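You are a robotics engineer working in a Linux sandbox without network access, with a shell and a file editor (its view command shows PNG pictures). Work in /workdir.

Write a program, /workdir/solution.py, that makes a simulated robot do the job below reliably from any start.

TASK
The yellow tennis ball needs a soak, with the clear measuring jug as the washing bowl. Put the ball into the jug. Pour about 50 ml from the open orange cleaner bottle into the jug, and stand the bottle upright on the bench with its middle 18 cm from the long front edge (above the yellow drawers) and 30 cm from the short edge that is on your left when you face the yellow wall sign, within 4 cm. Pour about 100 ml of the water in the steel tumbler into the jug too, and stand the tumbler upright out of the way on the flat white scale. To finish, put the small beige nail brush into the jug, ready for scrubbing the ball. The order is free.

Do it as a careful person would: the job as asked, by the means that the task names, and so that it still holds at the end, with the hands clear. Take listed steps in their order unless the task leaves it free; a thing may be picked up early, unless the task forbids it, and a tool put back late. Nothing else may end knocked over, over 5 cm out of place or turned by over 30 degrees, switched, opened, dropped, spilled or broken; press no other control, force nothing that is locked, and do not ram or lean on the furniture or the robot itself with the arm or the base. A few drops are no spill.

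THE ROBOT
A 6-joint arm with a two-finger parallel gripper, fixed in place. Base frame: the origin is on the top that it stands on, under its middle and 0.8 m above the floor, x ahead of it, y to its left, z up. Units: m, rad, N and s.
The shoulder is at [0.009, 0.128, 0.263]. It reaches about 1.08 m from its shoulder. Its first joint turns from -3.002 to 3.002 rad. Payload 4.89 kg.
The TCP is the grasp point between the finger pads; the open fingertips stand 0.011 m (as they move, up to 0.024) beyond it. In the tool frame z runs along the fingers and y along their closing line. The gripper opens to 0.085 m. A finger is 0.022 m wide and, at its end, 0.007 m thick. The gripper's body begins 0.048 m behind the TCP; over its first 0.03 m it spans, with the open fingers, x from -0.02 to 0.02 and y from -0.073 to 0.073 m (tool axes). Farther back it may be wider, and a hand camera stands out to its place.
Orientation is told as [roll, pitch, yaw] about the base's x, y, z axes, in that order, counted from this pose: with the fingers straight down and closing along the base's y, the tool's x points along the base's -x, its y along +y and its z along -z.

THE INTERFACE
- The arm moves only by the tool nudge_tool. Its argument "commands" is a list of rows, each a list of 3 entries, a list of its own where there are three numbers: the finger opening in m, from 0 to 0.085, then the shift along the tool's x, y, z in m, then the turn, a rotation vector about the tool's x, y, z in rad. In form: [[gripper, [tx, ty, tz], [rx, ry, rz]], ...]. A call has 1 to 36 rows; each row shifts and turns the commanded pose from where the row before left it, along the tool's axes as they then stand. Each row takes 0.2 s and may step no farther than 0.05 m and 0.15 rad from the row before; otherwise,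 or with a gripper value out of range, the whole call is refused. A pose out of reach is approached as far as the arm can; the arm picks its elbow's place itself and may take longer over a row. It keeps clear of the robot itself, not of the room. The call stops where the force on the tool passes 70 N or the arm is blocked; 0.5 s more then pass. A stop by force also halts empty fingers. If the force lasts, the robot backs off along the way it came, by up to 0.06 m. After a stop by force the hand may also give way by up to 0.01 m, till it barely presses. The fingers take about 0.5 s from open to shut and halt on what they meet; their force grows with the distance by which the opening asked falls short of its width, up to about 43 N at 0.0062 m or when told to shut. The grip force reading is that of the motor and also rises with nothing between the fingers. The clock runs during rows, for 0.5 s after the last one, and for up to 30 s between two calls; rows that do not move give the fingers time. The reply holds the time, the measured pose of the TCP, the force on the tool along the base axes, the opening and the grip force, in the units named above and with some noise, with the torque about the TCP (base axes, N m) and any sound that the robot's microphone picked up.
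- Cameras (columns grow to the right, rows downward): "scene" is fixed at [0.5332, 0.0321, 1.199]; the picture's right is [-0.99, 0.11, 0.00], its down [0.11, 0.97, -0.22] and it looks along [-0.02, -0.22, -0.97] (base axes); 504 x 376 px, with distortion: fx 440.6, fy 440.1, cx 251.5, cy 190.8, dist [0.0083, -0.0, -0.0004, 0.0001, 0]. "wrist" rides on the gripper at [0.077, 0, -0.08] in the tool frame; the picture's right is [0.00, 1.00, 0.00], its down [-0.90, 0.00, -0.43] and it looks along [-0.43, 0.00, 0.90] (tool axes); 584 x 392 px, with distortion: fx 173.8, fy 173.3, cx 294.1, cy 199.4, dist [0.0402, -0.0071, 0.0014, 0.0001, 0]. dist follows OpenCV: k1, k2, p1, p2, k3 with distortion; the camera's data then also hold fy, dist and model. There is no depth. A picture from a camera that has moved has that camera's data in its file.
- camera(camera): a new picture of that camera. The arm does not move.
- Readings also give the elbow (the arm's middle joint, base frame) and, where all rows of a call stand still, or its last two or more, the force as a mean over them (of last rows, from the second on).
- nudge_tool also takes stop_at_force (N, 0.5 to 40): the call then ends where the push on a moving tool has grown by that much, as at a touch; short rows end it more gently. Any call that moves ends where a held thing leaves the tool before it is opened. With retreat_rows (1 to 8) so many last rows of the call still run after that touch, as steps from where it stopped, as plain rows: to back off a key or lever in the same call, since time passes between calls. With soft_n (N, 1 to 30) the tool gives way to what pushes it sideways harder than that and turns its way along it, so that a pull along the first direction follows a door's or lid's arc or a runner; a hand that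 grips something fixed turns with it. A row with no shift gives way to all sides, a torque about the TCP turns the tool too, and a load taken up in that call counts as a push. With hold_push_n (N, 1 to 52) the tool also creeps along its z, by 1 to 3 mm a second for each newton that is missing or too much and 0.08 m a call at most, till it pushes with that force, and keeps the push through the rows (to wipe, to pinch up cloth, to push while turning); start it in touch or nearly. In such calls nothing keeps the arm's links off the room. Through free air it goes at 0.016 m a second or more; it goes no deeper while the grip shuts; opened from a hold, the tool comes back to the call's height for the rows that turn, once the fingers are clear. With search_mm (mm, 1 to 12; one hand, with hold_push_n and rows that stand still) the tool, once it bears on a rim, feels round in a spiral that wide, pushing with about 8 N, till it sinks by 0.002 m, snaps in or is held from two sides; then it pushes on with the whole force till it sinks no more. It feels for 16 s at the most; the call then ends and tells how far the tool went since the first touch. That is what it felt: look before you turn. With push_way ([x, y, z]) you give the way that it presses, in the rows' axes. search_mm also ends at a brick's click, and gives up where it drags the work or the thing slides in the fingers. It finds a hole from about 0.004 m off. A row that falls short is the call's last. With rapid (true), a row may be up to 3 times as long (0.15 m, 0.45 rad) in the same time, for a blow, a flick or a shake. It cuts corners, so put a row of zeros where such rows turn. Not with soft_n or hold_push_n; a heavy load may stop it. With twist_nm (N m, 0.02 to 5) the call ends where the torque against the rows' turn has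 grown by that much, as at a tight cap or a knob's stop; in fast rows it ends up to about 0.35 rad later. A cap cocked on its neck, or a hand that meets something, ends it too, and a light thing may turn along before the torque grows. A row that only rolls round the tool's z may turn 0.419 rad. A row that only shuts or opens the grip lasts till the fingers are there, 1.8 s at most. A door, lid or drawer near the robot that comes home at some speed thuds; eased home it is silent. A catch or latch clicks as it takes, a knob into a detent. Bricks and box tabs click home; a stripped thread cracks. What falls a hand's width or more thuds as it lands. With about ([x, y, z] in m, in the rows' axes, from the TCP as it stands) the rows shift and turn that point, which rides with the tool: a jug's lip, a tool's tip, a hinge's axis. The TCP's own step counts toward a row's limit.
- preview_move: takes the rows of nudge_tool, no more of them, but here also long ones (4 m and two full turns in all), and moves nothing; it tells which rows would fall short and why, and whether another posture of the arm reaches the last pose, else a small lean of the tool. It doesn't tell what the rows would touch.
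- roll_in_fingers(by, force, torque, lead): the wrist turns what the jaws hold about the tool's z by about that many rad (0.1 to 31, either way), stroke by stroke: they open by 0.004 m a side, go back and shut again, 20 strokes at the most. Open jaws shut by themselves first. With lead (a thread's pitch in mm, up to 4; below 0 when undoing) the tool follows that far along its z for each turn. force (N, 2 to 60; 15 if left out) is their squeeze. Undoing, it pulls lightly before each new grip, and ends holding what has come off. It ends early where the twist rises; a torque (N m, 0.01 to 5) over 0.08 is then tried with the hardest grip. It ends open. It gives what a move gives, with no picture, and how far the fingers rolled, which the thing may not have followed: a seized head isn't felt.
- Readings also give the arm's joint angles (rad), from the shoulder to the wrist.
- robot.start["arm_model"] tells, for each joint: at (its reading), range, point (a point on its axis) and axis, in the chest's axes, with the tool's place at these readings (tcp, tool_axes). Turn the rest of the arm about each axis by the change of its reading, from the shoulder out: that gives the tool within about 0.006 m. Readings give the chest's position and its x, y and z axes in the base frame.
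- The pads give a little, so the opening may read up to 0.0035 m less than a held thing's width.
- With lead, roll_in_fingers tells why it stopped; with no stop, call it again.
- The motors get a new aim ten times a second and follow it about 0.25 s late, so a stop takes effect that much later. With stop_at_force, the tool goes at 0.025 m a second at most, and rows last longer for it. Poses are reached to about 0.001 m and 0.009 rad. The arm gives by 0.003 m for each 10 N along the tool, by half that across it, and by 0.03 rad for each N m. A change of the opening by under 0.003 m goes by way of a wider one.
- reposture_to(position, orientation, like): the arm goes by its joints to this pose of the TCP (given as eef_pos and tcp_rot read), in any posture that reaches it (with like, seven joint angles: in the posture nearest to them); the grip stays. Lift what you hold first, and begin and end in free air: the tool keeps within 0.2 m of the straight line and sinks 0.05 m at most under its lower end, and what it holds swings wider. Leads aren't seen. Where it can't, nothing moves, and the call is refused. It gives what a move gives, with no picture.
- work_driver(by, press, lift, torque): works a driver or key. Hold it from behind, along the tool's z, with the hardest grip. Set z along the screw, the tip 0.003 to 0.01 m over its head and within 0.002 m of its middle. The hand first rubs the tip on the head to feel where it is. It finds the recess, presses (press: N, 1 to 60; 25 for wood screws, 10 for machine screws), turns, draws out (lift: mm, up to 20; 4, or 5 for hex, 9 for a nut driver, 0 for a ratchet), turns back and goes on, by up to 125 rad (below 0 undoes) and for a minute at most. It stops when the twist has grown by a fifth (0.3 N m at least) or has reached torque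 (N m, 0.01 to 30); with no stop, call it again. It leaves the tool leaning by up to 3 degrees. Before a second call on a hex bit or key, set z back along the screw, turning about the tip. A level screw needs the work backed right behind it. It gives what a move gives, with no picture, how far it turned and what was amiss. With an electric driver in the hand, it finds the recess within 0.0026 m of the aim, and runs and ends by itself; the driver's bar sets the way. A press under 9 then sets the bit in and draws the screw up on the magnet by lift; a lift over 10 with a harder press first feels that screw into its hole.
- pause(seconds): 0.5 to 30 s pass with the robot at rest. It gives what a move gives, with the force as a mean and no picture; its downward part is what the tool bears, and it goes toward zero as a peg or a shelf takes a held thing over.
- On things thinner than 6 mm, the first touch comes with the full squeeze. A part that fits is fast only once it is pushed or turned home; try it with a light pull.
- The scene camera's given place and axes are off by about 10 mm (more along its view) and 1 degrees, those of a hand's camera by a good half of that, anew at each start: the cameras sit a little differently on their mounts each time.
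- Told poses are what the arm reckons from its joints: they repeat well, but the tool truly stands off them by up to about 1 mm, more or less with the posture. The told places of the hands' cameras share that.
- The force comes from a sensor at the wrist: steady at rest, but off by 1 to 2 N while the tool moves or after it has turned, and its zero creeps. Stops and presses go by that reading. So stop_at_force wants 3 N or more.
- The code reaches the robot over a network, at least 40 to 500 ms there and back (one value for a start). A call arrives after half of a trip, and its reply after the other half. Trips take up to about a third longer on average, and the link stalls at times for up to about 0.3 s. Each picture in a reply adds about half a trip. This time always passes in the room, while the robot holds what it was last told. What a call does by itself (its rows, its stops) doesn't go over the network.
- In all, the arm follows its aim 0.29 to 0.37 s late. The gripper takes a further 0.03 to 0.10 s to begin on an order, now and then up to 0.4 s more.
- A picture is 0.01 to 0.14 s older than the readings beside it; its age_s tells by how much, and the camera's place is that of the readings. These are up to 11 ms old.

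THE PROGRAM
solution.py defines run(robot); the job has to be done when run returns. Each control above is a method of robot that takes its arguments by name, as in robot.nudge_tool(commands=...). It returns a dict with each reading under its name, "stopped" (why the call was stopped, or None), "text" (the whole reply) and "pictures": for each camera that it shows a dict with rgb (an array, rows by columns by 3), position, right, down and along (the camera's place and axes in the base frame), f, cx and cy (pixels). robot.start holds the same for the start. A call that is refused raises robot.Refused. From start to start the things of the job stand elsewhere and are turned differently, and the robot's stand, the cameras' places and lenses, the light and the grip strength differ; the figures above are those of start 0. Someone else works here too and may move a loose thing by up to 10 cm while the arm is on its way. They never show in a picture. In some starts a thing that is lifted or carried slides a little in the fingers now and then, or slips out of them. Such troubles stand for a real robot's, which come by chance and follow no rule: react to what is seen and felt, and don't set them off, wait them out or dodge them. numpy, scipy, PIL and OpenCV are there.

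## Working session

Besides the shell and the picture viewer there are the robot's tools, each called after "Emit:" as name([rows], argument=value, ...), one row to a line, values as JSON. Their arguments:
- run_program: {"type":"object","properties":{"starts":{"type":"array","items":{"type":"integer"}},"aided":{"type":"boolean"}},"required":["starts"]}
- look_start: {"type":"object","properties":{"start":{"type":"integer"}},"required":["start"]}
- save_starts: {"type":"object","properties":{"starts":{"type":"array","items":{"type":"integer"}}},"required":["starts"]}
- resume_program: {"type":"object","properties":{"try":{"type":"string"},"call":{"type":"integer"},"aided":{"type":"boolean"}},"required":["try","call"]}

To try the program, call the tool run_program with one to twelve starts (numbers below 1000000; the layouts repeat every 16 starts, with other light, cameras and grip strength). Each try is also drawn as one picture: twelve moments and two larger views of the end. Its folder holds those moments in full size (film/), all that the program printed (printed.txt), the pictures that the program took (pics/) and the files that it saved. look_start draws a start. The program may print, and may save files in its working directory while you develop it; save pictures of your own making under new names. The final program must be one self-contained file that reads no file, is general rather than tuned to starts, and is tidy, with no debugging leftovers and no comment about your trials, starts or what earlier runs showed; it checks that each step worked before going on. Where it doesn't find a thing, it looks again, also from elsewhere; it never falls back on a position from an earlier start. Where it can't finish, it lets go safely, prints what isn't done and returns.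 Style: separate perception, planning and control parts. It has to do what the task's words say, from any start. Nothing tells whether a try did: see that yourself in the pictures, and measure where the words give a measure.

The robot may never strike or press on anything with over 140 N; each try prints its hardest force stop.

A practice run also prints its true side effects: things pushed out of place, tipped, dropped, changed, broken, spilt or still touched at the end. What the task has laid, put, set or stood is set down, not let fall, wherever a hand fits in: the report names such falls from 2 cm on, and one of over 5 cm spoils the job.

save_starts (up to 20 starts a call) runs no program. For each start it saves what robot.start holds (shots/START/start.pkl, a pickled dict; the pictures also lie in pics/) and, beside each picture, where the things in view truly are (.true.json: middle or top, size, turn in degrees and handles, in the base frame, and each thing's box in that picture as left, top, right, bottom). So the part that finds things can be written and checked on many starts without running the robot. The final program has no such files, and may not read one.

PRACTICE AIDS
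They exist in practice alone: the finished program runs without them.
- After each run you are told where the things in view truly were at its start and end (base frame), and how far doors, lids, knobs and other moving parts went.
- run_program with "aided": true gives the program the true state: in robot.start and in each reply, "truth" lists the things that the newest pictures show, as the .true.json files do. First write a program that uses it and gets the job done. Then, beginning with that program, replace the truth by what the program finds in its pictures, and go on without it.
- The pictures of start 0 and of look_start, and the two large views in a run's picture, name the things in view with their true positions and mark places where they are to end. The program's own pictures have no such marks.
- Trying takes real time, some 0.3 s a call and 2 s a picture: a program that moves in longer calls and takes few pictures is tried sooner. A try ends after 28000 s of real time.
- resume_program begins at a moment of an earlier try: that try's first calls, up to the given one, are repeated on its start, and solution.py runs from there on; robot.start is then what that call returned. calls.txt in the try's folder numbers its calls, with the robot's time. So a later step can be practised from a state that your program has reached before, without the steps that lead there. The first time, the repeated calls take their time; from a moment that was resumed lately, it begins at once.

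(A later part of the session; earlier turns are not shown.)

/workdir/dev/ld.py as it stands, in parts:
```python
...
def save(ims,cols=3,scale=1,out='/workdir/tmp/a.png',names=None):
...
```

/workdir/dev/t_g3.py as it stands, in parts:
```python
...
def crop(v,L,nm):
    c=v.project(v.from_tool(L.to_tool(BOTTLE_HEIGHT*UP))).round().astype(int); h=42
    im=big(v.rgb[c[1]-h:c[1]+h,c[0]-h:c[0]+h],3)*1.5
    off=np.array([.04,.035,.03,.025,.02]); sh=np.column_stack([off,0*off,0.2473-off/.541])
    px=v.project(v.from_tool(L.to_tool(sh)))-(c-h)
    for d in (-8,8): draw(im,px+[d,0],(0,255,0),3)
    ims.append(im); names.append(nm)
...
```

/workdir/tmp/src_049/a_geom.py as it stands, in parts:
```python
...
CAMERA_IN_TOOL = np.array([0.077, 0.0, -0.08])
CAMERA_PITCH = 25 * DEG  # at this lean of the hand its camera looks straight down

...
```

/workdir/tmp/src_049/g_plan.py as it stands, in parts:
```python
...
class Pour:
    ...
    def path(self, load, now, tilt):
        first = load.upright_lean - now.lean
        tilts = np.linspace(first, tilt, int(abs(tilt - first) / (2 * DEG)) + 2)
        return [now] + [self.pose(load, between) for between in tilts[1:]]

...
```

```bash
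cd /workdir && cat dev/sheet.py dev/replay2.py dev/mont.py | head -120; awk '$2>640 && $2<860' runs/049_start139/calls.txt | tr '\n' ';' | sed 's/ s nudge_tool/n/g; s/ s camera/c/g; s/ s pause/p/g'; cat src/e_held.py
```

```text
import sys,pickle,numpy as np,cv2
from PIL import Image
def sheet(run,tags,cols=3,scale=1.0,crop=None,gain=1.0,out='/workdir/tmp/a.png'):
    L=pickle.load(open(f'/workdir/runs/{run}/log.pkl','rb')); ims=[]
    for t in tags:
        cam='scene' if t.startswith('S:') else 'wrist'; t=t.replace('S:','')
        P=[r['pictures'][c]['rgb'] for tag,c,r in L if tag==t and c==cam]
        im=np.clip(np.mean(P,0)*gain,0,255).astype(np.uint8)
        if crop and cam=='wrist': im=im[crop[1]:crop[3],crop[0]:crop[2]]
        im=cv2.resize(im,None,fx=scale,fy=scale,interpolation=cv2.INTER_CUBIC); cv2.putText(im,t,(4,14),0,0.5,(255,255,0)); ims.append(im)
    h=max(i.shape[0] for i in ims); w=max(i.shape[1] for i in ims)
    W=np.zeros((h*((len(ims)+cols-1)//cols),w*cols,3),np.uint8)
    for k,i in enumerate(ims): W[(k//cols)*h:(k//cols)*h+i.shape[0],(k%cols)*w:(k%cols)*w+i.shape[1]]=i
    Image.fromarray(W).save(out)
"""per grip of a plain run: slants, leans and gauge readings"""
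exec(open('/workdir/dev/replay.py').read().split("if __name__")[0])
def series(r):
    pics,cam=calibrated(r); V=[View(p,cam,.061) for p in pics[13:]]
    P=[Pose.from_axes(v.hand_position,v.hand_axes) for v in V]; out=[]; L=None
    for k,(v,p) in enumerate(zip(V,P)):
        if k+1<len(P) and p.lean>55*DEG and abs(p.position[2]-.148)<.004 and P[k+1].position[2]>.2 and P[k+1].lean>45*DEG:
            L=nominal(v,.003 if p.lean<59.5*DEG else .002); st=True; out.append([]); low=False
        elif L is None: continue
        else: st=False
        low|=p.lean<10*DEG
        if low and p.lean>40*DEG: L=None; continue
        v.clear&=v.uncovered(L.hulls(),10); N,a=bottle_in_hand(v,L,st); L=N or L
        out[-1].append(dict(n=pics[13+k]['n'],lean=p.lean/DEG,head=p.heading/DEG,tilt=L.tilt(v.hand_axes)/DEG,up=L.upright_lean/DEG,slant=neck_slant(L,v.in_tool)/DEG,z=L.grasp_point[2]*1e3,a=a,load=(L.foot,L.axes),lost=N is None))
    return V[0].in_tool,out
if __name__=='__main__':
  for r in sys.argv[1:]:
    f=f'/workdir/tmp/se_{r}.pkl'
    if not os.path.exists(f): pickle.dump(series(r),open(f,'wb'))
    c,out=pickle.load(open(f,'rb')); print(r[-3:],'cam',(c*1e3).round())
    for g in out:
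        s='  grip l%.0f h%.0f s%.0f:'%(g[0]['lean'],g[0]['head'],g[0]['slant']); i=0
        while i<len(g):
            go=g[i]['tilt']>90; j=i
            while j<len(g) and (g[j]['tilt']>90)==go: j+=1
            h=[x for x in g[i:j] if x['tilt']>80]
            if go: s+=' GO%.1f'%np.median([x['tilt'] for x in h[-5:]])
            elif h: A=[x['a'] for x in h if x['a']]; s+=' (u%.1f s%.0f z%.0f %s)'%(h[-1]['up'],h[-1]['slant'],h[-1]['z'],'%.0f/%d'%(np.median(A),len(A)) if A else '--')
            i=j
        print(s)
import sys
from PIL import Image
def mont(out,files,cols=2,scale=1.0,crop=None):
    ims=[Image.open(f).convert('RGB') for f in files]
    if crop: ims=[i.crop(crop) for i in ims]
    w=max(i.width for i in ims); h=max(i.height for i in ims)
    W=Image.new('RGB',(w*cols,h*((len(ims)+cols-1)//cols)))
    for k,i in enumerate(ims): W.paste(i,((k%cols)*w,(k//cols)*h))
    if scale!=1: W=W.resize((int(W.width*scale),int(W.height*scale)),Image.LANCZOS)
    W.save(out)
if __name__=='__main__':
    mont(sys.argv[1],sys.argv[4:],int(sys.argv[2]),float(sys.argv[3]))
335 641.8p;336 641.8c;337 650.5p;338 650.6c;339 653.6n;340 657.2p;341 657.2c;342 659.4n;343 659.5c;344 661.1n;345 661.2c;346 663.0n;347 663.0c;348 664.6n;349 664.7c;350 666.3n;351 666.4c;352 668.6n;353 672.1p;354 672.2c;355 674.2n;356 674.3c;357 675.9n;358 675.9c;359 677.5n;360 677.6c;361 679.1n;362 679.2c;363 680.8n;364 680.9c;365 686.1n;366 691.1n;367 693.4n;368 699.5n;369 705.6n;370 711.6n;371 713.1n;372 713.2c;373 716.0n;374 716.1c;375 718.3n;376 718.4c;377 719.9n;378 725.6n;379 727.5n;380 728.9n;381 730.6n;382 735.2n;383 735.3c;384 737.7n;385 737.8c;386 738.0c;387 740.8n;388 740.9c;389 744.2n;390 744.3c;391 747.8n;392 747.9c;393 751.0n;394 751.1c;395 754.0n;396 754.0c;397 756.9n;398 758.4n;399 758.5c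;400 761.6n;401 765.5n;402 765.5c;403 770.9n;404 771.0c;405 773.4n;406 775.6n;407 775.7c;408 778.7n;409 778.8c;410 781.4n;411 781.5c;412 785.9n;413 786.0c;414 789.3n;415 791.4p;416 791.5c;417 794.2p;418 794.3c;419 797.2p;420 797.3c;421 802.4n;422 806.0p;423 806.0c;424 809.4n;425 809.5c;426 812.9n;427 813.0c;428 817.0n;429 820.5p;430 820.6c;431 824.0n;432 824.1c;433 827.5n;434 827.5c;435 832.6n;436 835.0n;437 837.6p;438 842.9n;439 843.0c;440 846.7n;441 846.8c;442 850.5n;443 850.6c;444 853.8n;445 859.5n;

# ======================================================================================
# Perception: what the hand holds, and the liquids
# ======================================================================================

NEAREST_SIGHT = 0.018  # the camera does not show what is nearer


@dataclass(frozen=True)
class Load:
    """A held thing: its foot and its axes in the tool frame."""
    kind: Kind
    foot: np.ndarray
    axes: np.ndarray
    slack: float = 0.0  # how much farther down it may have slid unseen

    @classmethod
    def taken(cls, thing, pose):
        """A thing as it lies between the shut fingers, which centre it and turn it their way."""
        pose = replace(pose, cant=0.0)
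        foot = pose.to_tool(thing.foot) * [1, 0, 1]
        return cls(thing.kind, foot, pose.axes.T @ turn(pose.heading * UP))

    @property
    def upright_lean(self):
        """The lean of the hand at which the thing stands upright."""
        return math.atan2(self.axes[0, 2], -self.axes[2, 2])

    def to_tool(self, own_points):
        return self.foot + own_points @ self.axes.T

    def to_own(self, tool_points):
        return (tool_points - self.foot) @ self.axes

    @property
    def grasp_point(self):
        return self.to_own(np.zeros(3))

    def moved(self, shift, pitch=0.0, roll=0.0, pivot=np.zeros(3)):
        """Shifted in the fingers along its own axes, and turned about a point of the tool."""
        rotation = turn([roll, pitch, 0.0])
        return Load(self.kind, pivot + rotation @ (self.foot + self.axes @ shift - pivot),
                    rotation @ self.axes)

    def out_of_sight(self):
        """At worst it now hangs by its very top."""
        top = np.vstack(self.kind.hulls)[:, 2].max()
        return replace(self, slack=max(top - self.grasp_point[2], 0) + 0.01)

    def up(self, hand_axes_):
        """The room's vertical in the thing's own axes."""
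        return (hand_axes_ @ self.axes)[2]

    def tilt(self, hand_axes_):
        return math.acos(np.clip(self.up(hand_axes_)[2], -1, 1))

    def hulls(self):
        return [self.to_tool(hull - drop * UP) for hull in self.kind.hulls
                for drop in {0.0, self.slack}]

    def standing(self, place, heading):
        """The hand pose that stands the thing on a place."""
        return Pose.putting(self.foot, place, heading, self.upright_lean)


def snap(view, curve, edges, start, spread, windows):
    """Fits a curve, given as points by curve(values), to the edges in a picture.

    edges(pixels) tells the edge strength along rows of pixels that cross the curve outward.
    The values are kept near their start by their spread. The search narrows by the windows,
    in pixels. Gives the values and the share of the visible curve that lies on an edge.
    """
    values = np.array(start, float)
    beside_palm = view.uncovered(hand_hulls(view.opening)[-1:], 2)
    for window in windows:
        pixels = view.project(curve(values))
        tangents = np.gradient(pixels, axis=0)
        normals = tangents[:, ::-1] * [1, -1] / (np.linalg.norm(tangents, axis=1)[:, None] + 1e-9)
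        normals *= np.sign(((pixels - pixels.mean(0)) * normals).sum())
        offsets = np.arange(-window - 3, window + 3.1, 0.5)
        across = pixels[:, None] + offsets[:, None] * normals[:, None]
        visible = ndimage.minimum_filter1d(sample_pixels(beside_palm, across), 9) > 0.99
        visible &= view.depth(curve(values))[:, None] > NEAREST_SIGHT
        strength = edges(across) * visible * (np.abs(offsets) <= window)
        best = np.clip((strength / (1 + (offsets / window) ** 2)).argmax(1), 1, len(offsets) - 2)
        before, peak, after = (strength[np.arange(len(best)), best + k] for k in (-1, 0, 1))
        found = offsets[best] + np.clip(
            0.25 * (before - after) / np.minimum(before - 2 * peak + after, -1e-9), -0.5, 0.5)
        weights = np.clip(peak, 0, 1)

        def misses(trial):
            return ((view.project(curve(trial)) - pixels) * normals).sum(1) - found

        def misfit(trial):
            tolerance = max(0.5, window / 6)
            miss = misses(trial) / tolerance
            robust = np.sign(miss) * np.sqrt(weights * np.log1p(miss ** 2))
            return np.append(robust, (trial - start) / spread)

        values = optimize.least_squares(misfit, values, x_scale=spread, max_nfev=30).x
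    on_edge = (np.abs(misses(values)) < 1.2) & (weights > 0.25)
    return values, on_edge.sum() / (visible[:, len(offsets) // 2].sum() + 5)


def falling_edges(image, usual):
    """Edge strength as the outward drop of an image, as a share of the usual drop."""
    def edges(across):
        return -ndimage.gaussian_filter1d(sample_pixels(image, across), 2, axis=1, order=1) / usual
    return edges


def mouth_edges(view, far):
    """Edge strength as the end of the orange on the far rows, and as any change on the others."""
    rgb = cv2.GaussianBlur(view.rgb, (0, 0), 0.8)

    def edges(across):
        colours = sample_pixels(rgb, across)
        orange = np.percentile(colours[..., 0] - colours[..., 1], 75, axis=1).clip(15, None)
        slope = ndimage.gaussian_filter1d(colours, 1.5, axis=1, order=1) / orange[:, None, None]
        beyond = np.roll(colours, -6, axis=1) + 3
        ends = (slope[..., 1] - slope[..., 0]) * ramp(beyond[..., 1] / beyond[..., 0], 0.62, 0.75)
        return np.where(far[:, None], ends, np.linalg.norm(slope, axis=-1)) / 0.06
    return edges


def fit_rim(view, rim, edges, load, spread, windows, pivot=np.zeros(3)):
    """A held vessel moved so that its rim lies on the picture's edges, and how much of it does.

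    The spread tells how freely it shifts along its three axes, pitches and rolls.
    """
    def moved(values):
        change = values * spread
        return load.moved(change[:3], *change[3:], pivot)

    values, share = snap(view, lambda values: view.from_tool(moved(values).to_tool(rim)), edges,
                         np.zeros(5), np.ones(5), windows)
    return moved(values), share


def bottle_in_hand(view, load, standing):
    """The held bottle as the rim of its mouth shows it, and its weight; None if not seen.

    While it stands it is upright, and only its place between the flat pads is open. After that
    it can also swing about them. The rim's shape tells such a swing from a sideways slide.
    """
    rim, mouth = ring(BOTTLE_MOUTH, BOTTLE_HEIGHT, 120), BOTTLE_HEIGHT * UP
    fit = partial(fit_rim, view, rim, mouth_edges(view, rim[:, 0] > -0.3 * BOTTLE_MOUTH))
    spread = (0.004, 0.003, 0.004, 0, 0) if standing else (0, 0.002, 0.004, 0.05, 0)
    pads = -0.005 * load.axes[:, 2]  # the middle of where they bear
    best, top = fit(load, spread, (4, 2), pads)
    for slide, sag in product((0, 0.008, 0.02, 0.035), (0,) if standing else (0, 7, 14, 21, -7)):
        if top > 0.66:
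            break
        guess = load.moved(-slide * UP, sag * DEG, 0, pads)
        found, share = fit(guess, spread, (30, 14, 6, 3), pads)
        if share > top + 0.08:
            best, top = found, share
    if not standing:
        place = best.to_tool(mouth)
        slid = replace(load, foot=load.foot + place - load.to_tool(mouth))
        best, top = max((fit(guess, (0.004, 0.002, 0.004, 0.05, 0), (3, 2), place)
                         for guess in (best, slid)), key=lambda result: result[1])
    return (best, bottle_weight(view, best)) if top > 0.45 else (None, None)


def neck_slant(load, camera):
    """How slantwise a camera, at a place in the tool frame, looks into the held bottle's neck."""
    x, _, z = load.to_own(camera)
    return math.atan2(-x, z - BOTTLE_NECK)


def bottle_weight(view, load):
    """The weight in g of the nearly level bottle, or None if its blue cleaner does not show.

    Through the mouth the camera sees how far the cleaner has run up the bottle's shoulder.
    """
    off_axis = np.arange(0.04, 0.017, -0.0001)
    shoulder = np.column_stack([off_axis, np.zeros_like(off_axis), 0.2473 - off_axis / 0.541])
    camera = load.to_own(view.in_tool)
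    for z in (BOTTLE_HEIGHT, BOTTLE_NECK):  # the line of sight has to pass both ends of the neck
        passing = camera + (shoulder - camera) * (camera[2] - z) / (camera[2] - shoulder[:, 2:])
        shoulder = shoulder[np.linalg.norm(passing[:, :2], axis=1) < BOTTLE_MOUTH - 0.001]
    past = load.tilt(view.hand_axes) / DEG - 84
    if len(shoulder) < 30 or not -3 < past < 5 or neck_slant(load, view.in_tool) < 29.5 * DEG:
        return None
    strips = shoulder + np.array([[[0, y, 0]] for y in (-0.0015, 0, 0.0015)])
    red, _, blue = view.sample(cv2.GaussianBlur(view.rgb, (0, 0), 0.7),
                               view.from_tool(load.to_tool(strips))).mean(0).T
    shallow = np.argmax(red > blue) - 8
    if not 0 < shallow < len(red) - 20 or blue[:shallow].mean() < 1.2 * red[:shallow].mean():
        return None
    tip = shallow + ndimage.gaussian_filter1d(blue, 3, order=1)[shallow:shallow + 26].argmin()
    reach = 1000 * shoulder[tip, 0]  # in mm from the axis; close to the neck it tells little
    return 371.5 - 20.4 * past - 17.9 * (reach - 25) if reach > 20.3 else None


def tumbler_bore(z):
    return 0.0248 + 0.095 * z


def water_under(height, tilt):
    """The ml that the tilted tumbler holds under a surface which meets its axis at a height."""
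    z = np.linspace(0.004, TUMBLER_HEIGHT, 200)
    chord = np.clip((height - z) / max(math.tan(tilt), 1e-6) / tumbler_bore(z), -1, 1)
    wet = math.pi / 2 + np.arcsin(chord) + chord * np.sqrt(1 - chord ** 2)
    return 1.02e6 * (wet * tumbler_bore(z) ** 2).mean() * np.ptp(z)


def tumbler_in_hand(view, load, standing):
    """The held tumbler, and the ml of water in it; None for what is not seen.

    Its rim gives its place, and the level waterline gives its lean.
    """
    rim = np.roll(ring(TUMBLER_RIM, TUMBLER_HEIGHT, 120), 27, 0)[:55]  # not before the fingers
    light = np.log(cv2.GaussianBlur(view.rgb.mean(-1), (0, 0), 0.7) + 10)
    edges = falling_edges(-light, 0.05)
    best, top = None, 0.5
    for down, out in product((0, 0.012, 0.024), (0, 0.012, -0.012, 0.024)):
        found, share = fit_rim(view, rim, edges, load.moved(np.array([out, 0, -down])),
                               (0.003, 0.002, 0.004, 0, 0), (14, 8, 4, 2))
        share -= 3 * np.linalg.norm(found.foot - load.foot)
        if share > top:
            best, top = found, share
        if top > 0.8:
            break
    if standing or best is None or best.tilt(view.hand_axes) > 42 * DEG:
        return best, None
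    return fit_waterline(view, best, falling_edges(light, 0.04))


def fit_waterline(view, load, edges):
    """The tumbler turned about its rim so that its waterline fits, and the ml under that line."""
    def leaning(values):
        return load.moved(np.zeros(3), *values[1:], load.to_tool(TUMBLER_HEIGHT * UP))

    def waterline(values):
        up, circle = leaning(values).up(view.hand_axes), ring(1, 0, 72)
        rise = circle @ up / up[2]
        z = (values[0] - tumbler_bore(0) * rise) / (1 + (tumbler_bore(1) - tumbler_bore(0)) * rise)
        z = np.clip(z, 0.004, TUMBLER_HEIGHT)[:, None]
        return view.from_tool(leaning(values).to_tool(circle * tumbler_bore(z) + z * UP))

    for pitch, window in ((0, 5), (0, 12), (0.15, 10), (-0.15, 10)):
        fits = [snap(view, waterline, edges, np.array([height, pitch, 0]),
                     np.array([0.01, 0.05, 0.04]), (window, 3, 2))
                for height in np.arange(0.025, 0.09, 0.012)]
        values, share = max(fits, key=lambda fit: fit[1] * (fit[0][0] > 0.018))
        if share > 0.82:
            return leaning(values), water_under(values[0], leaning(values).tilt(view.hand_axes))
    return load, None
```

```bash
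cd /workdir && cat > dev/ms.py <<'E'
"""contact sheet of a plain run's wrist pictures: ms.py RUN first last [cols scale]"""
import sys,glob,os,json,numpy as np,cv2
from PIL import Image
r=sys.argv[1]; sel=sys.argv[2]
fs=sorted(glob.glob(f'/workdir/runs/{r}/pics/*_wrist.png'))
num=lambda f:int(os.path.basename(f).split('_')[0])
if '-' in sel: a,b=map(int,sel.split('-')); fs=[f for f in fs if a<=num(f)<=b]
else: fs=[f for f in fs if num(f) in map(int,sel.split(','))]
cols=int(sys.argv[3]); sc=float(sys.argv[4]); gain=float(os.environ.get('G',1)); crop=eval(os.environ.get('C','None')); ims=[]
for f in fs:
    im=np.clip(np.array(Image.open(f).convert('RGB'))*gain,0,255).astype(np.uint8)
    if crop: im=im[crop[1]:crop[3],crop[0]:crop[2]]
    im=cv2.resize(im,None,fx=sc,fy=sc,interpolation=cv2.INTER_AREA if sc<1 else cv2.INTER_CUBIC); cv2.putText(im,str(num(f)),(4,14),0,0.5,(255,255,0)); ims.append(im)
h,w=ims[0].shape[:2]; W=np.zeros((h*((len(ims)+cols-1)//cols),w*cols,3),np.uint8)
for k,i in enumerate(ims): W[(k//cols)*h:(k//cols+1)*h,(k%cols)*w:(k%cols+1)*w]=i
Image.fromarray(W).save(os.environ.get('O','/workdir/tmp/a.png'))
E
python3 dev/ms.py 049_start139 395-450 5 0.55; cat dev/replay.py; cat runs/049_start139/pics/420_wrist.json
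```

```text
"""tracks the held bottle through the saved pictures of a plain run"""
exec(open('/workdir/dev/ld.py').read())
import os
def pics_of(r):
    fs=sorted(glob.glob(f'/workdir/runs/{r}/pics/*_wrist.json'),key=lambda f:int(f.split('/')[-1].split('_')[0]))
    out=[]
    for f in fs:
        c=json.load(open(f)); c['rgb']=np.array(Image.open(f[:-4]+'png').convert('RGB')); c['n']=int(f.split('/')[-1].split('_')[0]); out.append(c)
    return out
def camera_of(r,pics):
    s=pickle.load(open('/workdir/shots/0/start.pkl','rb'))
    cam=Camera(s['pictures']['wrist'],np.array(s['eef_pos']),rpy(s['tcp_rot']))
    return cam
def calibrated(r):
    pics=pics_of(r); cam=camera_of(r,pics); f=f'/workdir/tmp/rc_{r}.pkl'
    if not os.path.exists(f):
        V=[View(p,cam,.085) for p in pics[1:13]]
        V=[v for v in V if v.position[2]>.4]
        front,off=find_front_edge(V[:2])
        rough=find_bench(V,front,off); calibrate_mount(cam,V,rough); pickle.dump((cam.mount_error,cam.bench_colour),open(f,'wb'))
    cam.mount_error,cam.bench_colour=pickle.load(open(f,'rb')); return pics,cam
def nominal(v,short=.003):
    pose=Pose.from_axes(v.hand_position,v.hand_axes)
    return Load.taken(Thing(BOTTLE,at_height(pose.position+short*level(pose.heading),0)),pose)
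if __name__=='__main__':
    r=sys.argv[1]; pics,cam=calibrated(r); print(cam.mount_error.round(4)); grips=[int(a) for a in sys.argv[2].split(',')]; end=int(sys.argv[3])
    L=None; line_=[]
    for p in pics:
        if p['n']<grips[0] or p['n']>end: continue
        v=View(p,cam,.061); st=p['n'] in grips
        if st: L=nominal(v); print('\nGRIP')
        lean=Pose.from_axes(v.hand_position,v.hand_axes).lean/DEG
        if not st and lean>40 and v.hand_position[2]<.27 and p['n']>min(g for g in grips if g<=p['n'] and all(not(g<h<=p['n']) for h in grips))+12: continue
        v.clear&=v.uncovered(L.hulls(),10); N,a=bottle_in_hand(v,L,st); L=N or L
        if st or lean<20: print('%d t%.1f u%.1f s%.1f z%.0f %s%s |'%(p['n'],L.tilt(v.hand_axes)/DEG,L.upright_lean/DEG,neck_slant(L,v.in_tool)/DEG,L.grasp_point[2]*1e3,'-' if a is None else '[%.0f]'%a,'' if N else ' LOST'),end=' ')
{"position": [0.9673, -0.0517, 0.3201], "right": [0.864, -0.5034, -0.0031], "down": [-0.4665, -0.7982, -0.3811], "along": [0.1893, 0.3307, -0.9245], "f": 173.8, "cx": 294.1, "cy": 199.4, "fy": 173.3, "dist": [0.0402, -0.0071, 0.0014, 0.0001, 0], "model": "radial", "age_s": 0.052}
```

View /workdir/tmp/a.png

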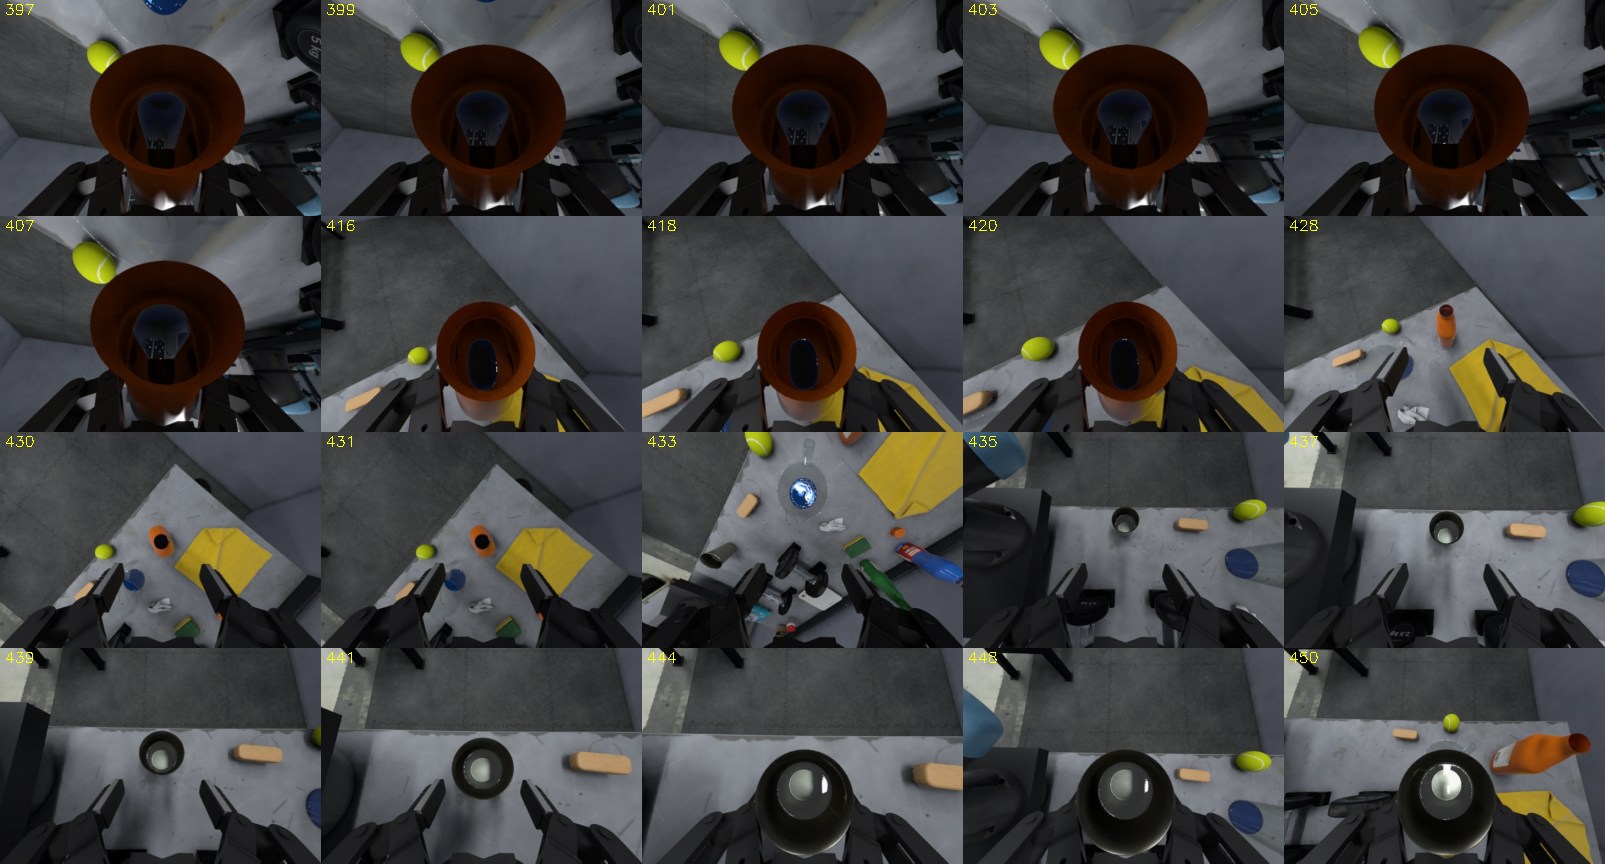

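```bash
cd /workdir && G=1.3 python3 dev/ms.py 049_start139 450-510 5 0.55; python3 dev/replay2.py 049_start139 049_start147 049_start135 049_start138 049_start145
```

```text
139 cam [ 74.  -0. -71.]
  grip l61 h102 s44:
  grip l58 h-55 s40:
  grip l58 h-57 s39: (u52.3 s24 z149 --)
  grip l58 h-46 s40: (u51.2 s22 z149 --) GO96.2 (u51.2 s22 z149 --) GO96.5 (u50.9 s22 z149 --) GO96.1 (u50.9 s21 z149 --)
147 cam [ 72.   5. -69.]
  grip l58 h194 s43: (u55.4 s36 z148 382/5)
  grip l59 h105 s42: (u53.3 s29 z148 382/5) GO96.0 (u53.4 s29 z148 --) GO94.6 (u53.1 s29 z148 --)
  grip l58 h115 s42: (u48.8 s12 z153 --)
  grip l58 h107 s43: (u42.9 s-8 z161 --) GO93.6 (u42.7 s-8 z161 --)
135 cam [ 69.   1. -68.]
  grip l58 h187 s45: (u60.3 s49 z149 426/3)
  grip l58 h141 s45: (u56.9 s29 z158 --)
  grip l58 h160 s45: (u57.7 s36 z154 389/6) GO94.2 (u57.4 s35 z154 364/6) GO94.1 (u57.1 s35 z154 353/6) GO93.7 (u53.5 s26 z155 --)
  grip l58 h160 s45: (u57.6 s44 z148 356/6) GO93.6 (u57.6 s44 z148 345/5)
138 cam [ 74.   3. -77.]
  grip l58 h-89 s42: (u58.2 s42 z148 381/6) GO94.6 (u52.6 s29 z148 --)
  grip l58 h-63 s41: (u58.1 s41 z148 357/6) GO95.2 (u58.0 s41 z148 338/6) GO94.2 (u57.8 s41 z148 330/5)
145 cam [ 77.   4. -83.]
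  grip l61 h-76 s46: (u58.6 s41 z148 390/6) GO94.2 (u58.5 s41 z148 359/6) GO93.8 (u58.3 s40 z148 353/6) GO94.1 (u58.2 s40 z148 346/6) GO93.6 (u58.0 s40 z148 334/5)
```

View /workdir/tmp/a.png

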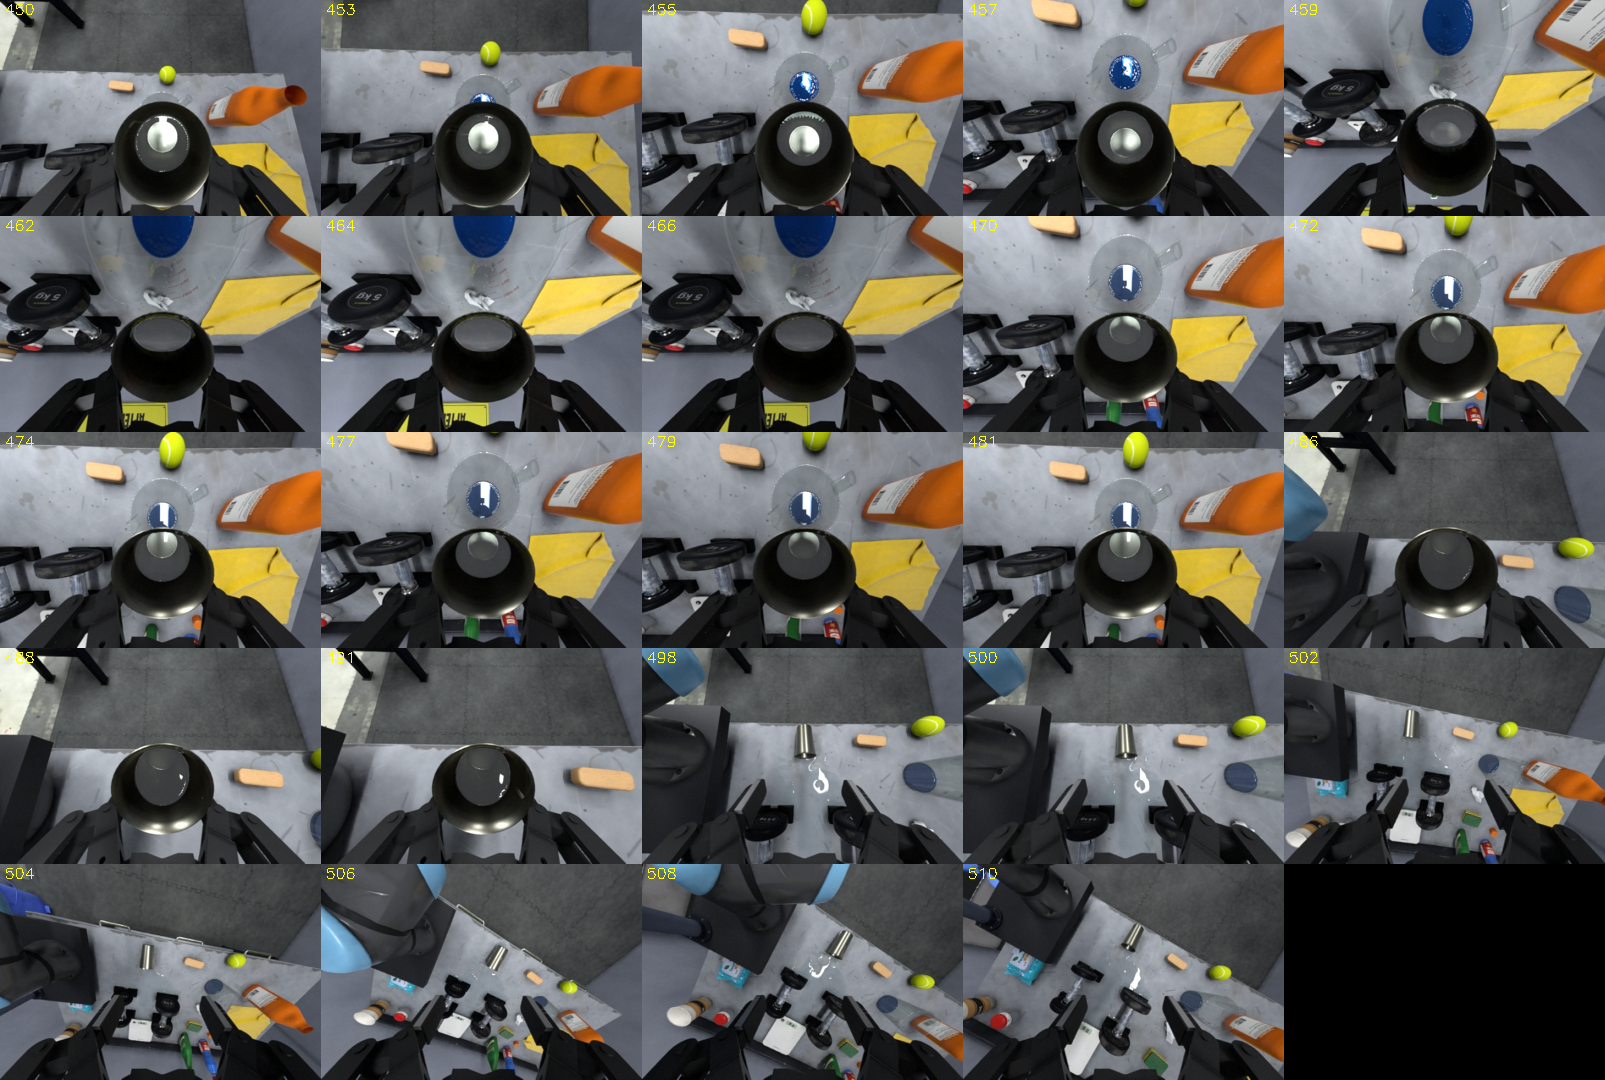

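```bash
cd /workdir && ls runs/049_start147/pics | grep wrist.png | sed 's/_wrist.png//' | sort -n | tail -100 | tr '\n' ' '; cat src/d_things.py
```

```text
464 467 469 471 473 481 483 485 487 489 491 497 500 506 508 510 512 514 516 526 528 529 531 533 535 537 539 542 544 546 551 554 555 557 559 561 563 565 568 570 572 576 579 580 582 585 587 589 591 594 596 598 602 605 606 608 610 612 614 616 620 622 624 628 631 632 634 636 638 640 642 645 647 649 653 657 658 660 662 664 666 668 671 673 675 679 682 683 685 687 689 691 693 697 699 701 705 708 709 711 

# ======================================================================================
# Perception: the things of the job
# ======================================================================================

BALL_RADIUS = 0.033
BRUSH_SIZE = (0.095, 0.036, 0.034)
SCALE_SIZE = (0.22, 0.17, 0.018)
SCALE_PAN = np.array([-0.015, 0.0, SCALE_SIZE[2]])  # the middle of the part that weighs
BOTTLE_NECK, BOTTLE_HEIGHT, BOTTLE_LIP, BOTTLE_MOUTH = 0.217, 0.233, 0.248, 0.0165
TUMBLER_HEIGHT, TUMBLER_FOOT, TUMBLER_RIM = 0.106, 0.026, 0.0348
JUG_HEIGHT, JUG_FOOT, JUG_RIM = 0.145, 0.048, 0.06
JUG_HANDLE = np.array([[0.072, 0, 0.128], [0.084, 0, 0.126], [0.094, 0, 0.116], [0.096, 0, 0.1],
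                       [0.095, 0, 0.085], [0.094, 0, 0.07], [0.092, 0, 0.055], [0.09, 0, 0.04]])
TALLEST_CLUTTER = 0.3


def ramp(values, low, high):
    """0 up to low and 1 from high on; falling where high is the smaller one."""
    return np.clip((values - low) / (high - low), 0, 1)


def band(values, low, high, soft):
    return ramp(values, low - soft, low) * ramp(values, high + soft, high)


def rounded_block(length, width, corner, bottom, top):
    circle = ring(corner, 0.0, 16)
    outline = circle + np.sign(circle.round(9)) * [length / 2 - corner, width / 2 - corner, 0]
    return np.vstack([outline + bottom * UP, outline + top * UP])


def ball_likeness(c):
    return band(c.hue, 58, 72, 5) * ramp(c.saturation, 0.2, 0.75) * ramp(c.value, 0.3, 0.5), True


def brush_likeness(c):
    tone = band(c.hue, 29, 36, 4) * ramp(c.saturation, 0.12, 0.42) * ramp(c.saturation, 0.7, 0.55)
    return tone * ramp(c.value, 0.4, 0.8), True


def bottle_likeness(c):
    return ramp(c.hue, 34, 29) * ramp(c.saturation, 0.25, 0.8) * ramp(c.value, 0.06, 0.12), True


def tumbler_likeness(c):
    olive = ramp(c.green_tint, 0.005, 0.025) * ramp(c.saturation * c.value, 0.2, 0.12)
    return olive * ramp(c.value, 0.85, 0.55), c.over_bench


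def jug_likeness(c):
    bare = ndimage.binary_erosion(c.bare_bench(), iterations=2)
    return np.clip(c.green_tint / 0.013, -0.5, 1.5), bare


def filled_jug_likeness(c):
    """Counts a blue pool as part of the jug, which is safe where no other blue thing is near."""
    blue = ndimage.binary_dilation(cleaner_likeness(c)[0] > 0.5)
    known = ndimage.binary_erosion(ndimage.binary_closing(c.bare_bench() | blue), iterations=2)
    return np.where(blue, 1.0, jug_likeness(c)[0]), known


def scale_likeness(c):
    white = ramp(c.value, 1.0, 1.3) * ramp(c.saturation, 0.25, 0.15)
    return ndimage.grey_closing(white, 15), True


def cleaner_likeness(c):
    return band(c.hue, 195, 245, 10) * ramp(c.saturation, 0.1, 0.25), True


@dataclass(frozen=True, eq=False)
class Kind:
    """What a thing looks like. Its own axes stand on the bench, with x along its length."""
    name: str
    hulls: list  # convex bodies that make up the outline
    core: np.ndarray  # points that are inside it however it is turned
    likeness: object  # Colours -> (how much each pixel looks like it, where that can be told)
    turns: int = 0  # the turns to start a search from; none for a round thing
    faintest: float = 0.25  # the least match that it gives in a single picture


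BALL = Kind("ball", [np.vstack([ring(BALL_RADIUS * math.sin(a), BALL_RADIUS * (1 - math.cos(a)), 32)
                                for a in np.linspace(0.1, math.pi - 0.1, 16)])],
            ring(0.02, BALL_RADIUS, 6), ball_likeness)
BRUSH = Kind("brush", [rounded_block(*BRUSH_SIZE[:2], 0.012, 0.014, BRUSH_SIZE[2] - 0.001)],
             ring(0.012, 0.028, 6), brush_likeness, 6)
BOTTLE = Kind("bottle",
              [np.vstack([ring(a, z, 32, b) for z, a, b in (
                  (0.003, 0.047, 0.029), (0.02, 0.05, 0.031), (0.15, 0.05, 0.031),
                  (0.18, 0.038, 0.026), (0.21, 0.018, 0.017))]),
               np.vstack([ring(BOTTLE_MOUTH, 0.2), ring(BOTTLE_MOUTH, BOTTLE_HEIGHT)])],
              np.vstack([ring(0.012, z, 3) for z in (0.02, 0.14, 0.17, 0.2, 0.22)]),
              bottle_likeness, 4)
TUMBLER = Kind("tumbler",
               [np.vstack([ring(TUMBLER_FOOT, 0.0, 32), ring(TUMBLER_RIM, TUMBLER_HEIGHT, 32)])],
               np.vstack([ring(0.018, 0.015, 4), ring(0.022, 0.05, 4), ring(0.026, 0.1, 6)]),
               tumbler_likeness)
JUG = Kind("jug", [np.vstack([ring(JUG_FOOT, 0.0, 40), ring(JUG_RIM, JUG_HEIGHT, 40)])],
           np.vstack([ring(0.035, 0.01, 6), ring(0.04, 0.07, 6), ring(0.048, 0.135, 8)]),
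           jug_likeness, faintest=0.13)
SCALE = Kind("scale", [rounded_block(*SCALE_SIZE[:2], 0.015, 0.008, SCALE_SIZE[2])],
             np.vstack([ring(0.035, SCALE_SIZE[2], 6), ring(0.07, SCALE_SIZE[2], 12)]),
             scale_likeness, 6, faintest=0.13)


@dataclass(frozen=True)
class Thing:
    """A thing where it stands.

    The match is the contrast along its outline, or None where too little of that is in sight.
    """
    kind: Kind
    foot: np.ndarray
    yaw: float = 0.0
    match: float = None

    def to_base(self, own_points):
        return self.foot + own_points @ turn(self.yaw * UP).T

    def to_own(self, points):
        return (points - self.foot) @ turn(self.yaw * UP)

    def hulls(self):
        return [self.to_base(hull) for hull in self.kind.hulls]


def outline(view, hulls):
    """The points that draw the bodies' outline in a view, and its outward normals in pixels."""
    spacing = np.clip(view.depth(np.vstack(hulls)).mean() / 70, 0.002, 0.005)
    polygons, points, normals = [], [], []
    for hull in hulls:
        pixels = view.project(hull).astype(np.float32)
        order = cv2.convexHull(pixels, returnPoints=False)[:, 0]
        corners = hull[np.append(order, order[0])]
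        way = np.append(0, np.cumsum(np.linalg.norm(np.diff(corners, axis=0), axis=1)))
        stations = np.arange(0, way[-1], spacing)
        line = np.column_stack([np.interp(stations, way, corners[:, i]) for i in range(3)])
        tangent = view.project(np.roll(line, -1, 0)) - view.project(np.roll(line, 1, 0))
        tangent /= np.linalg.norm(tangent, axis=1, keepdims=True) + 1e-9
        polygons.append(pixels[order])
        points.append(line)
        normals.append(tangent[:, ::-1] * [1, -1])
    points, normals = np.vstack(points), np.vstack(normals)
    if len(hulls) > 1:
        outside = [all(cv2.pointPolygonTest(p, tuple(pixel), False) < 0 for p in polygons)
                   for pixel in view.project(points) + 1.5 * normals]
        points, normals = points[outside], normals[outside]
    return points, normals


class Finder:
    """Finds one kind of thing in a set of views by fitting its outline to them."""

    def __init__(self, kind, colours, other_likeness=None):
        self.kind = kind
        self.views = [c.view for c in colours]
        self.images = []
        for c in colours:
            likeness, known = (other_likeness or kind.likeness)(c)
            self.images.append(np.dstack([likeness, known & c.view.clear]).astype(np.float32))

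    def search(self, cells, count=4):
        """The best match among the spots where the colours of all views agree most."""
        votes = np.zeros(cells.shape[:2])
        weights = np.zeros(cells.shape[:2])
        for view, image in zip(self.views, self.images):
            likeness, known = np.moveaxis(view.sample(image, cells[:, :, None] + self.kind.core),
                                          -1, 0)
            votes += (np.minimum(likeness, 1) * known).mean(-1)
            weights += known.mean(-1)
        votes = ndimage.gaussian_filter(votes / (weights + 0.15 * len(self.views)), 0.8)
        peaks = np.argwhere(votes == ndimage.maximum_filter(votes, 7))
        peaks = sorted(map(tuple, peaks), key=lambda peak: -votes[peak])[:count]
        found = []
        for peak in (p for p in peaks if votes[p] >= 0.5 * votes[peaks[0]]):
            yaws = np.arange(max(self.kind.turns, 1)) * math.pi / max(self.kind.turns, 1)
            reach = max(0.024, 0.5 * self.kind.hulls[0][:, 0].max())
            rough = [self.fit(Thing(self.kind, cells[peak], yaw), reach) for yaw in yaws]
            found.append(self.refine(max(rough, key=lambda thing: thing.match or 0)))
        return max(found, key=lambda thing: thing.match or 0)

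    def refine(self, thing):
        for reach in (0.016, 0.008, 0.004):
            thing = self.fit(thing, reach)
        return thing

    def fit(self, thing, reach):
        """Moves a thing by about this reach at most, to where its outline has most contrast."""
        half, side = 12, 4
        offsets = np.arange(-half - side, half + side + 1) * reach / half
        kernel = np.concatenate([-np.ones(side), [0], np.ones(side)]) / side
        contrasts, slopes, counted = [], [], 0.0
        for view, image in zip(self.views, self.images):
            if view.depth(np.vstack(thing.hulls())).min() < 0.01:
                continue
            points, normals = outline(view, thing.hulls())
            pixels = view.project(points)
            scale = np.maximum(view.focal[0] / view.depth(points), 2.0 * half / side / reach)
            across = (offsets * scale[:, None])[..., None] * normals[:, None]
            likeness, known = np.moveaxis(sample_pixels(image, pixels[:, None] + across), -1, 0)
            usable = ndimage.minimum_filter1d(known, len(kernel))[:, side:-side] > 0.99
            contrasts.append(ndimage.convolve1d(likeness, kernel)[:, side:-side] * usable)
            counted += usable[:, half].sum()
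            moves = [[1, 0, 0], [0, 1, 0]]
            if self.kind.turns:
                moves.append(np.cross(UP, points - thing.foot) / 0.05)
            slopes.append(np.column_stack([
                ((view.project(points + 1e-4 * np.array(move)) - pixels) * normals).sum(1)
                for move in moves]) * (half / 1e-4 / scale[:, None]))
        if counted < 20:
            return replace(thing, match=None)
        contrasts, slopes = np.vstack(contrasts), np.vstack(slopes)
        rows = np.arange(len(slopes))

        def mismatch(move):
            return -ndimage.map_coordinates(contrasts, [rows, half + slopes @ move], order=1).sum()

        count = slopes.shape[1]
        simplex = np.vstack([np.zeros(count), 0.4 * np.eye(count)]) - 0.1
        best = optimize.minimize(mismatch, np.zeros(count), method="Nelder-Mead", options={
            "initial_simplex": simplex, "xatol": 0.01, "fatol": 1.0})
        x, y, spin = np.append(best.x, 0)[:3] * reach
        return Thing(self.kind, thing.foot + [x, y, 0], thing.yaw + spin / 0.05,
                     -best.fun / (counted + 10))


def handle_heading(jug, colours):
    """Which way the jug's handle points: where its tint shows outside the body's outline."""
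    headings = np.arange(0, 360, 5) * DEG
    points = np.array([jug.foot + level(h) * JUG_HANDLE[:, :1] + UP * JUG_HANDLE[:, 2:]
                       for h in headings])
    votes, weights = np.zeros(len(headings)), np.zeros(len(headings))
    for c in colours:
        likeness, known = jug_likeness(c)
        known = (known & c.view.clear).astype(np.uint8)
        body = cv2.convexHull(c.view.project(jug.hulls()[0]).round().astype(np.int32))
        cv2.fillConvexPoly(known, body, 0)
        seen = c.view.sample(ndimage.minimum_filter(known, 3), points)
        votes += (c.view.sample(likeness, points) * seen).sum(1)
        weights += seen.sum(1)
    return headings[np.argmax(votes / (weights + 10))]


def display_heading(scale, colours):
    """Which way the scale's display points: toward its darker end."""
    patch = grid((0.07, -0.04), (0.1, 0.04), 0.005).reshape(-1, 3) + SCALE_SIZE[2] * UP

    def whiteness(yaw):
        points = replace(scale, yaw=yaw).to_base(patch)
        values = np.concatenate([c.view.sample(c.value, points)[c.view.sees(points)]
                                 for c in colours])
        return values.sum() / (len(values) + 1)
    return min(scale.yaw, scale.yaw + math.pi, key=whiteness)


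def find_thing(kind, colours, cells):
    """The best match for a kind of thing that stands on one of these cells."""
    thing = Finder(kind, colours).search(cells)
    if kind is JUG:
        return replace(thing, yaw=handle_heading(thing, colours))
    if kind is SCALE:
        return replace(thing, yaw=display_heading(thing, colours))
    return thing


def area_in_jug(jug, colours, likeness, z):
    """The area that looks like something through the jug's mouth, taken at a height."""
    view = colours.view
    step = 0.002
    points = jug.foot + grid((-JUG_RIM, -JUG_RIM), (JUG_RIM, JUG_RIM), step) + z * UP
    inside = np.linalg.norm((points - jug.foot)[..., :2], axis=-1) < JUG_RIM - 0.006
    return (view.sample(likeness(colours)[0] * view.clear, points[inside]) > 0.4).sum() * step ** 2


def carve(views, backdrops, cells, step):
    """The height on each cell up to which the views do not look past whatever stands there."""
    heights = np.zeros(cells.shape[:2])
    standing = np.ones(cells.shape[:2], bool)
    for z in np.arange(step / 2, TALLEST_CLUTTER, step):
        points = cells[standing] + z * UP
        past = sum(view.sample(backdrop, points) for view, backdrop in zip(views, backdrops))
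        standing[standing] = past < np.maximum(1.5, 0.22 * sum(v.sees(points) for v in views))
        heights[standing] = z + step / 2
        if not standing.any():
            break
    return heights


def clutter_heights(colours, bench, step):
    """A height map of all that stands on the bench.

    Outlines alone put a tent over a flat thing. Such a thing is known by hiding none of the
    bench around it, and then counts as a low backdrop.
    """
    cells = bench.cells(step)
    views = [c.view for c in colours]
    plain = [c.view.clear & (c.saturation < 0.2) & (c.value > 0.42) for c in colours]
    plain = [ndimage.minimum_filter(ndimage.binary_opening(p, iterations=3), 2) for p in plain]
    in_sight = np.array([view.sees(cells) for view in views])
    bare = np.array([view.sample(p, cells) > 0.5 for view, p in zip(views, plain)])
    hidden = (in_sight & ~bare).sum(0) / np.maximum(in_sight.sum(0), 1)
    patches, count = ndimage.label(hidden > 0.7)
    flat = np.zeros(hidden.shape, bool)
    for patch in (patches == label for label in range(1, count + 1)):
        way = ndimage.distance_transform_edt(~patch) * step
        if patch.sum() * step ** 2 > 0.02 and hidden[(way > 0.01) & (way < 0.02)].mean() < 0.15:
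            flat |= way < 0.01
    for view, backdrop in zip(views, plain):
        spots = view.on_plane(view.all_pixels())
        index = np.dstack([bench.from_front(spots), bench.from_left(spots)]) / step
        backdrop |= view.clear & (sample_pixels(flat, index) > 0.5)
    heights = carve(views, [p.astype(np.float32) for p in plain], cells, step)
    return np.maximum(ndimage.grey_opening(heights, 2), 0.025 * flat)
```

```bash
cd /workdir && G=1.2 python3 dev/ms.py 049_start147 535,542,546,551,554,555,557,559,561,563,565,568,570,572,576,579,594,596,598,602 4 0.68
```

```text
(no output)
```

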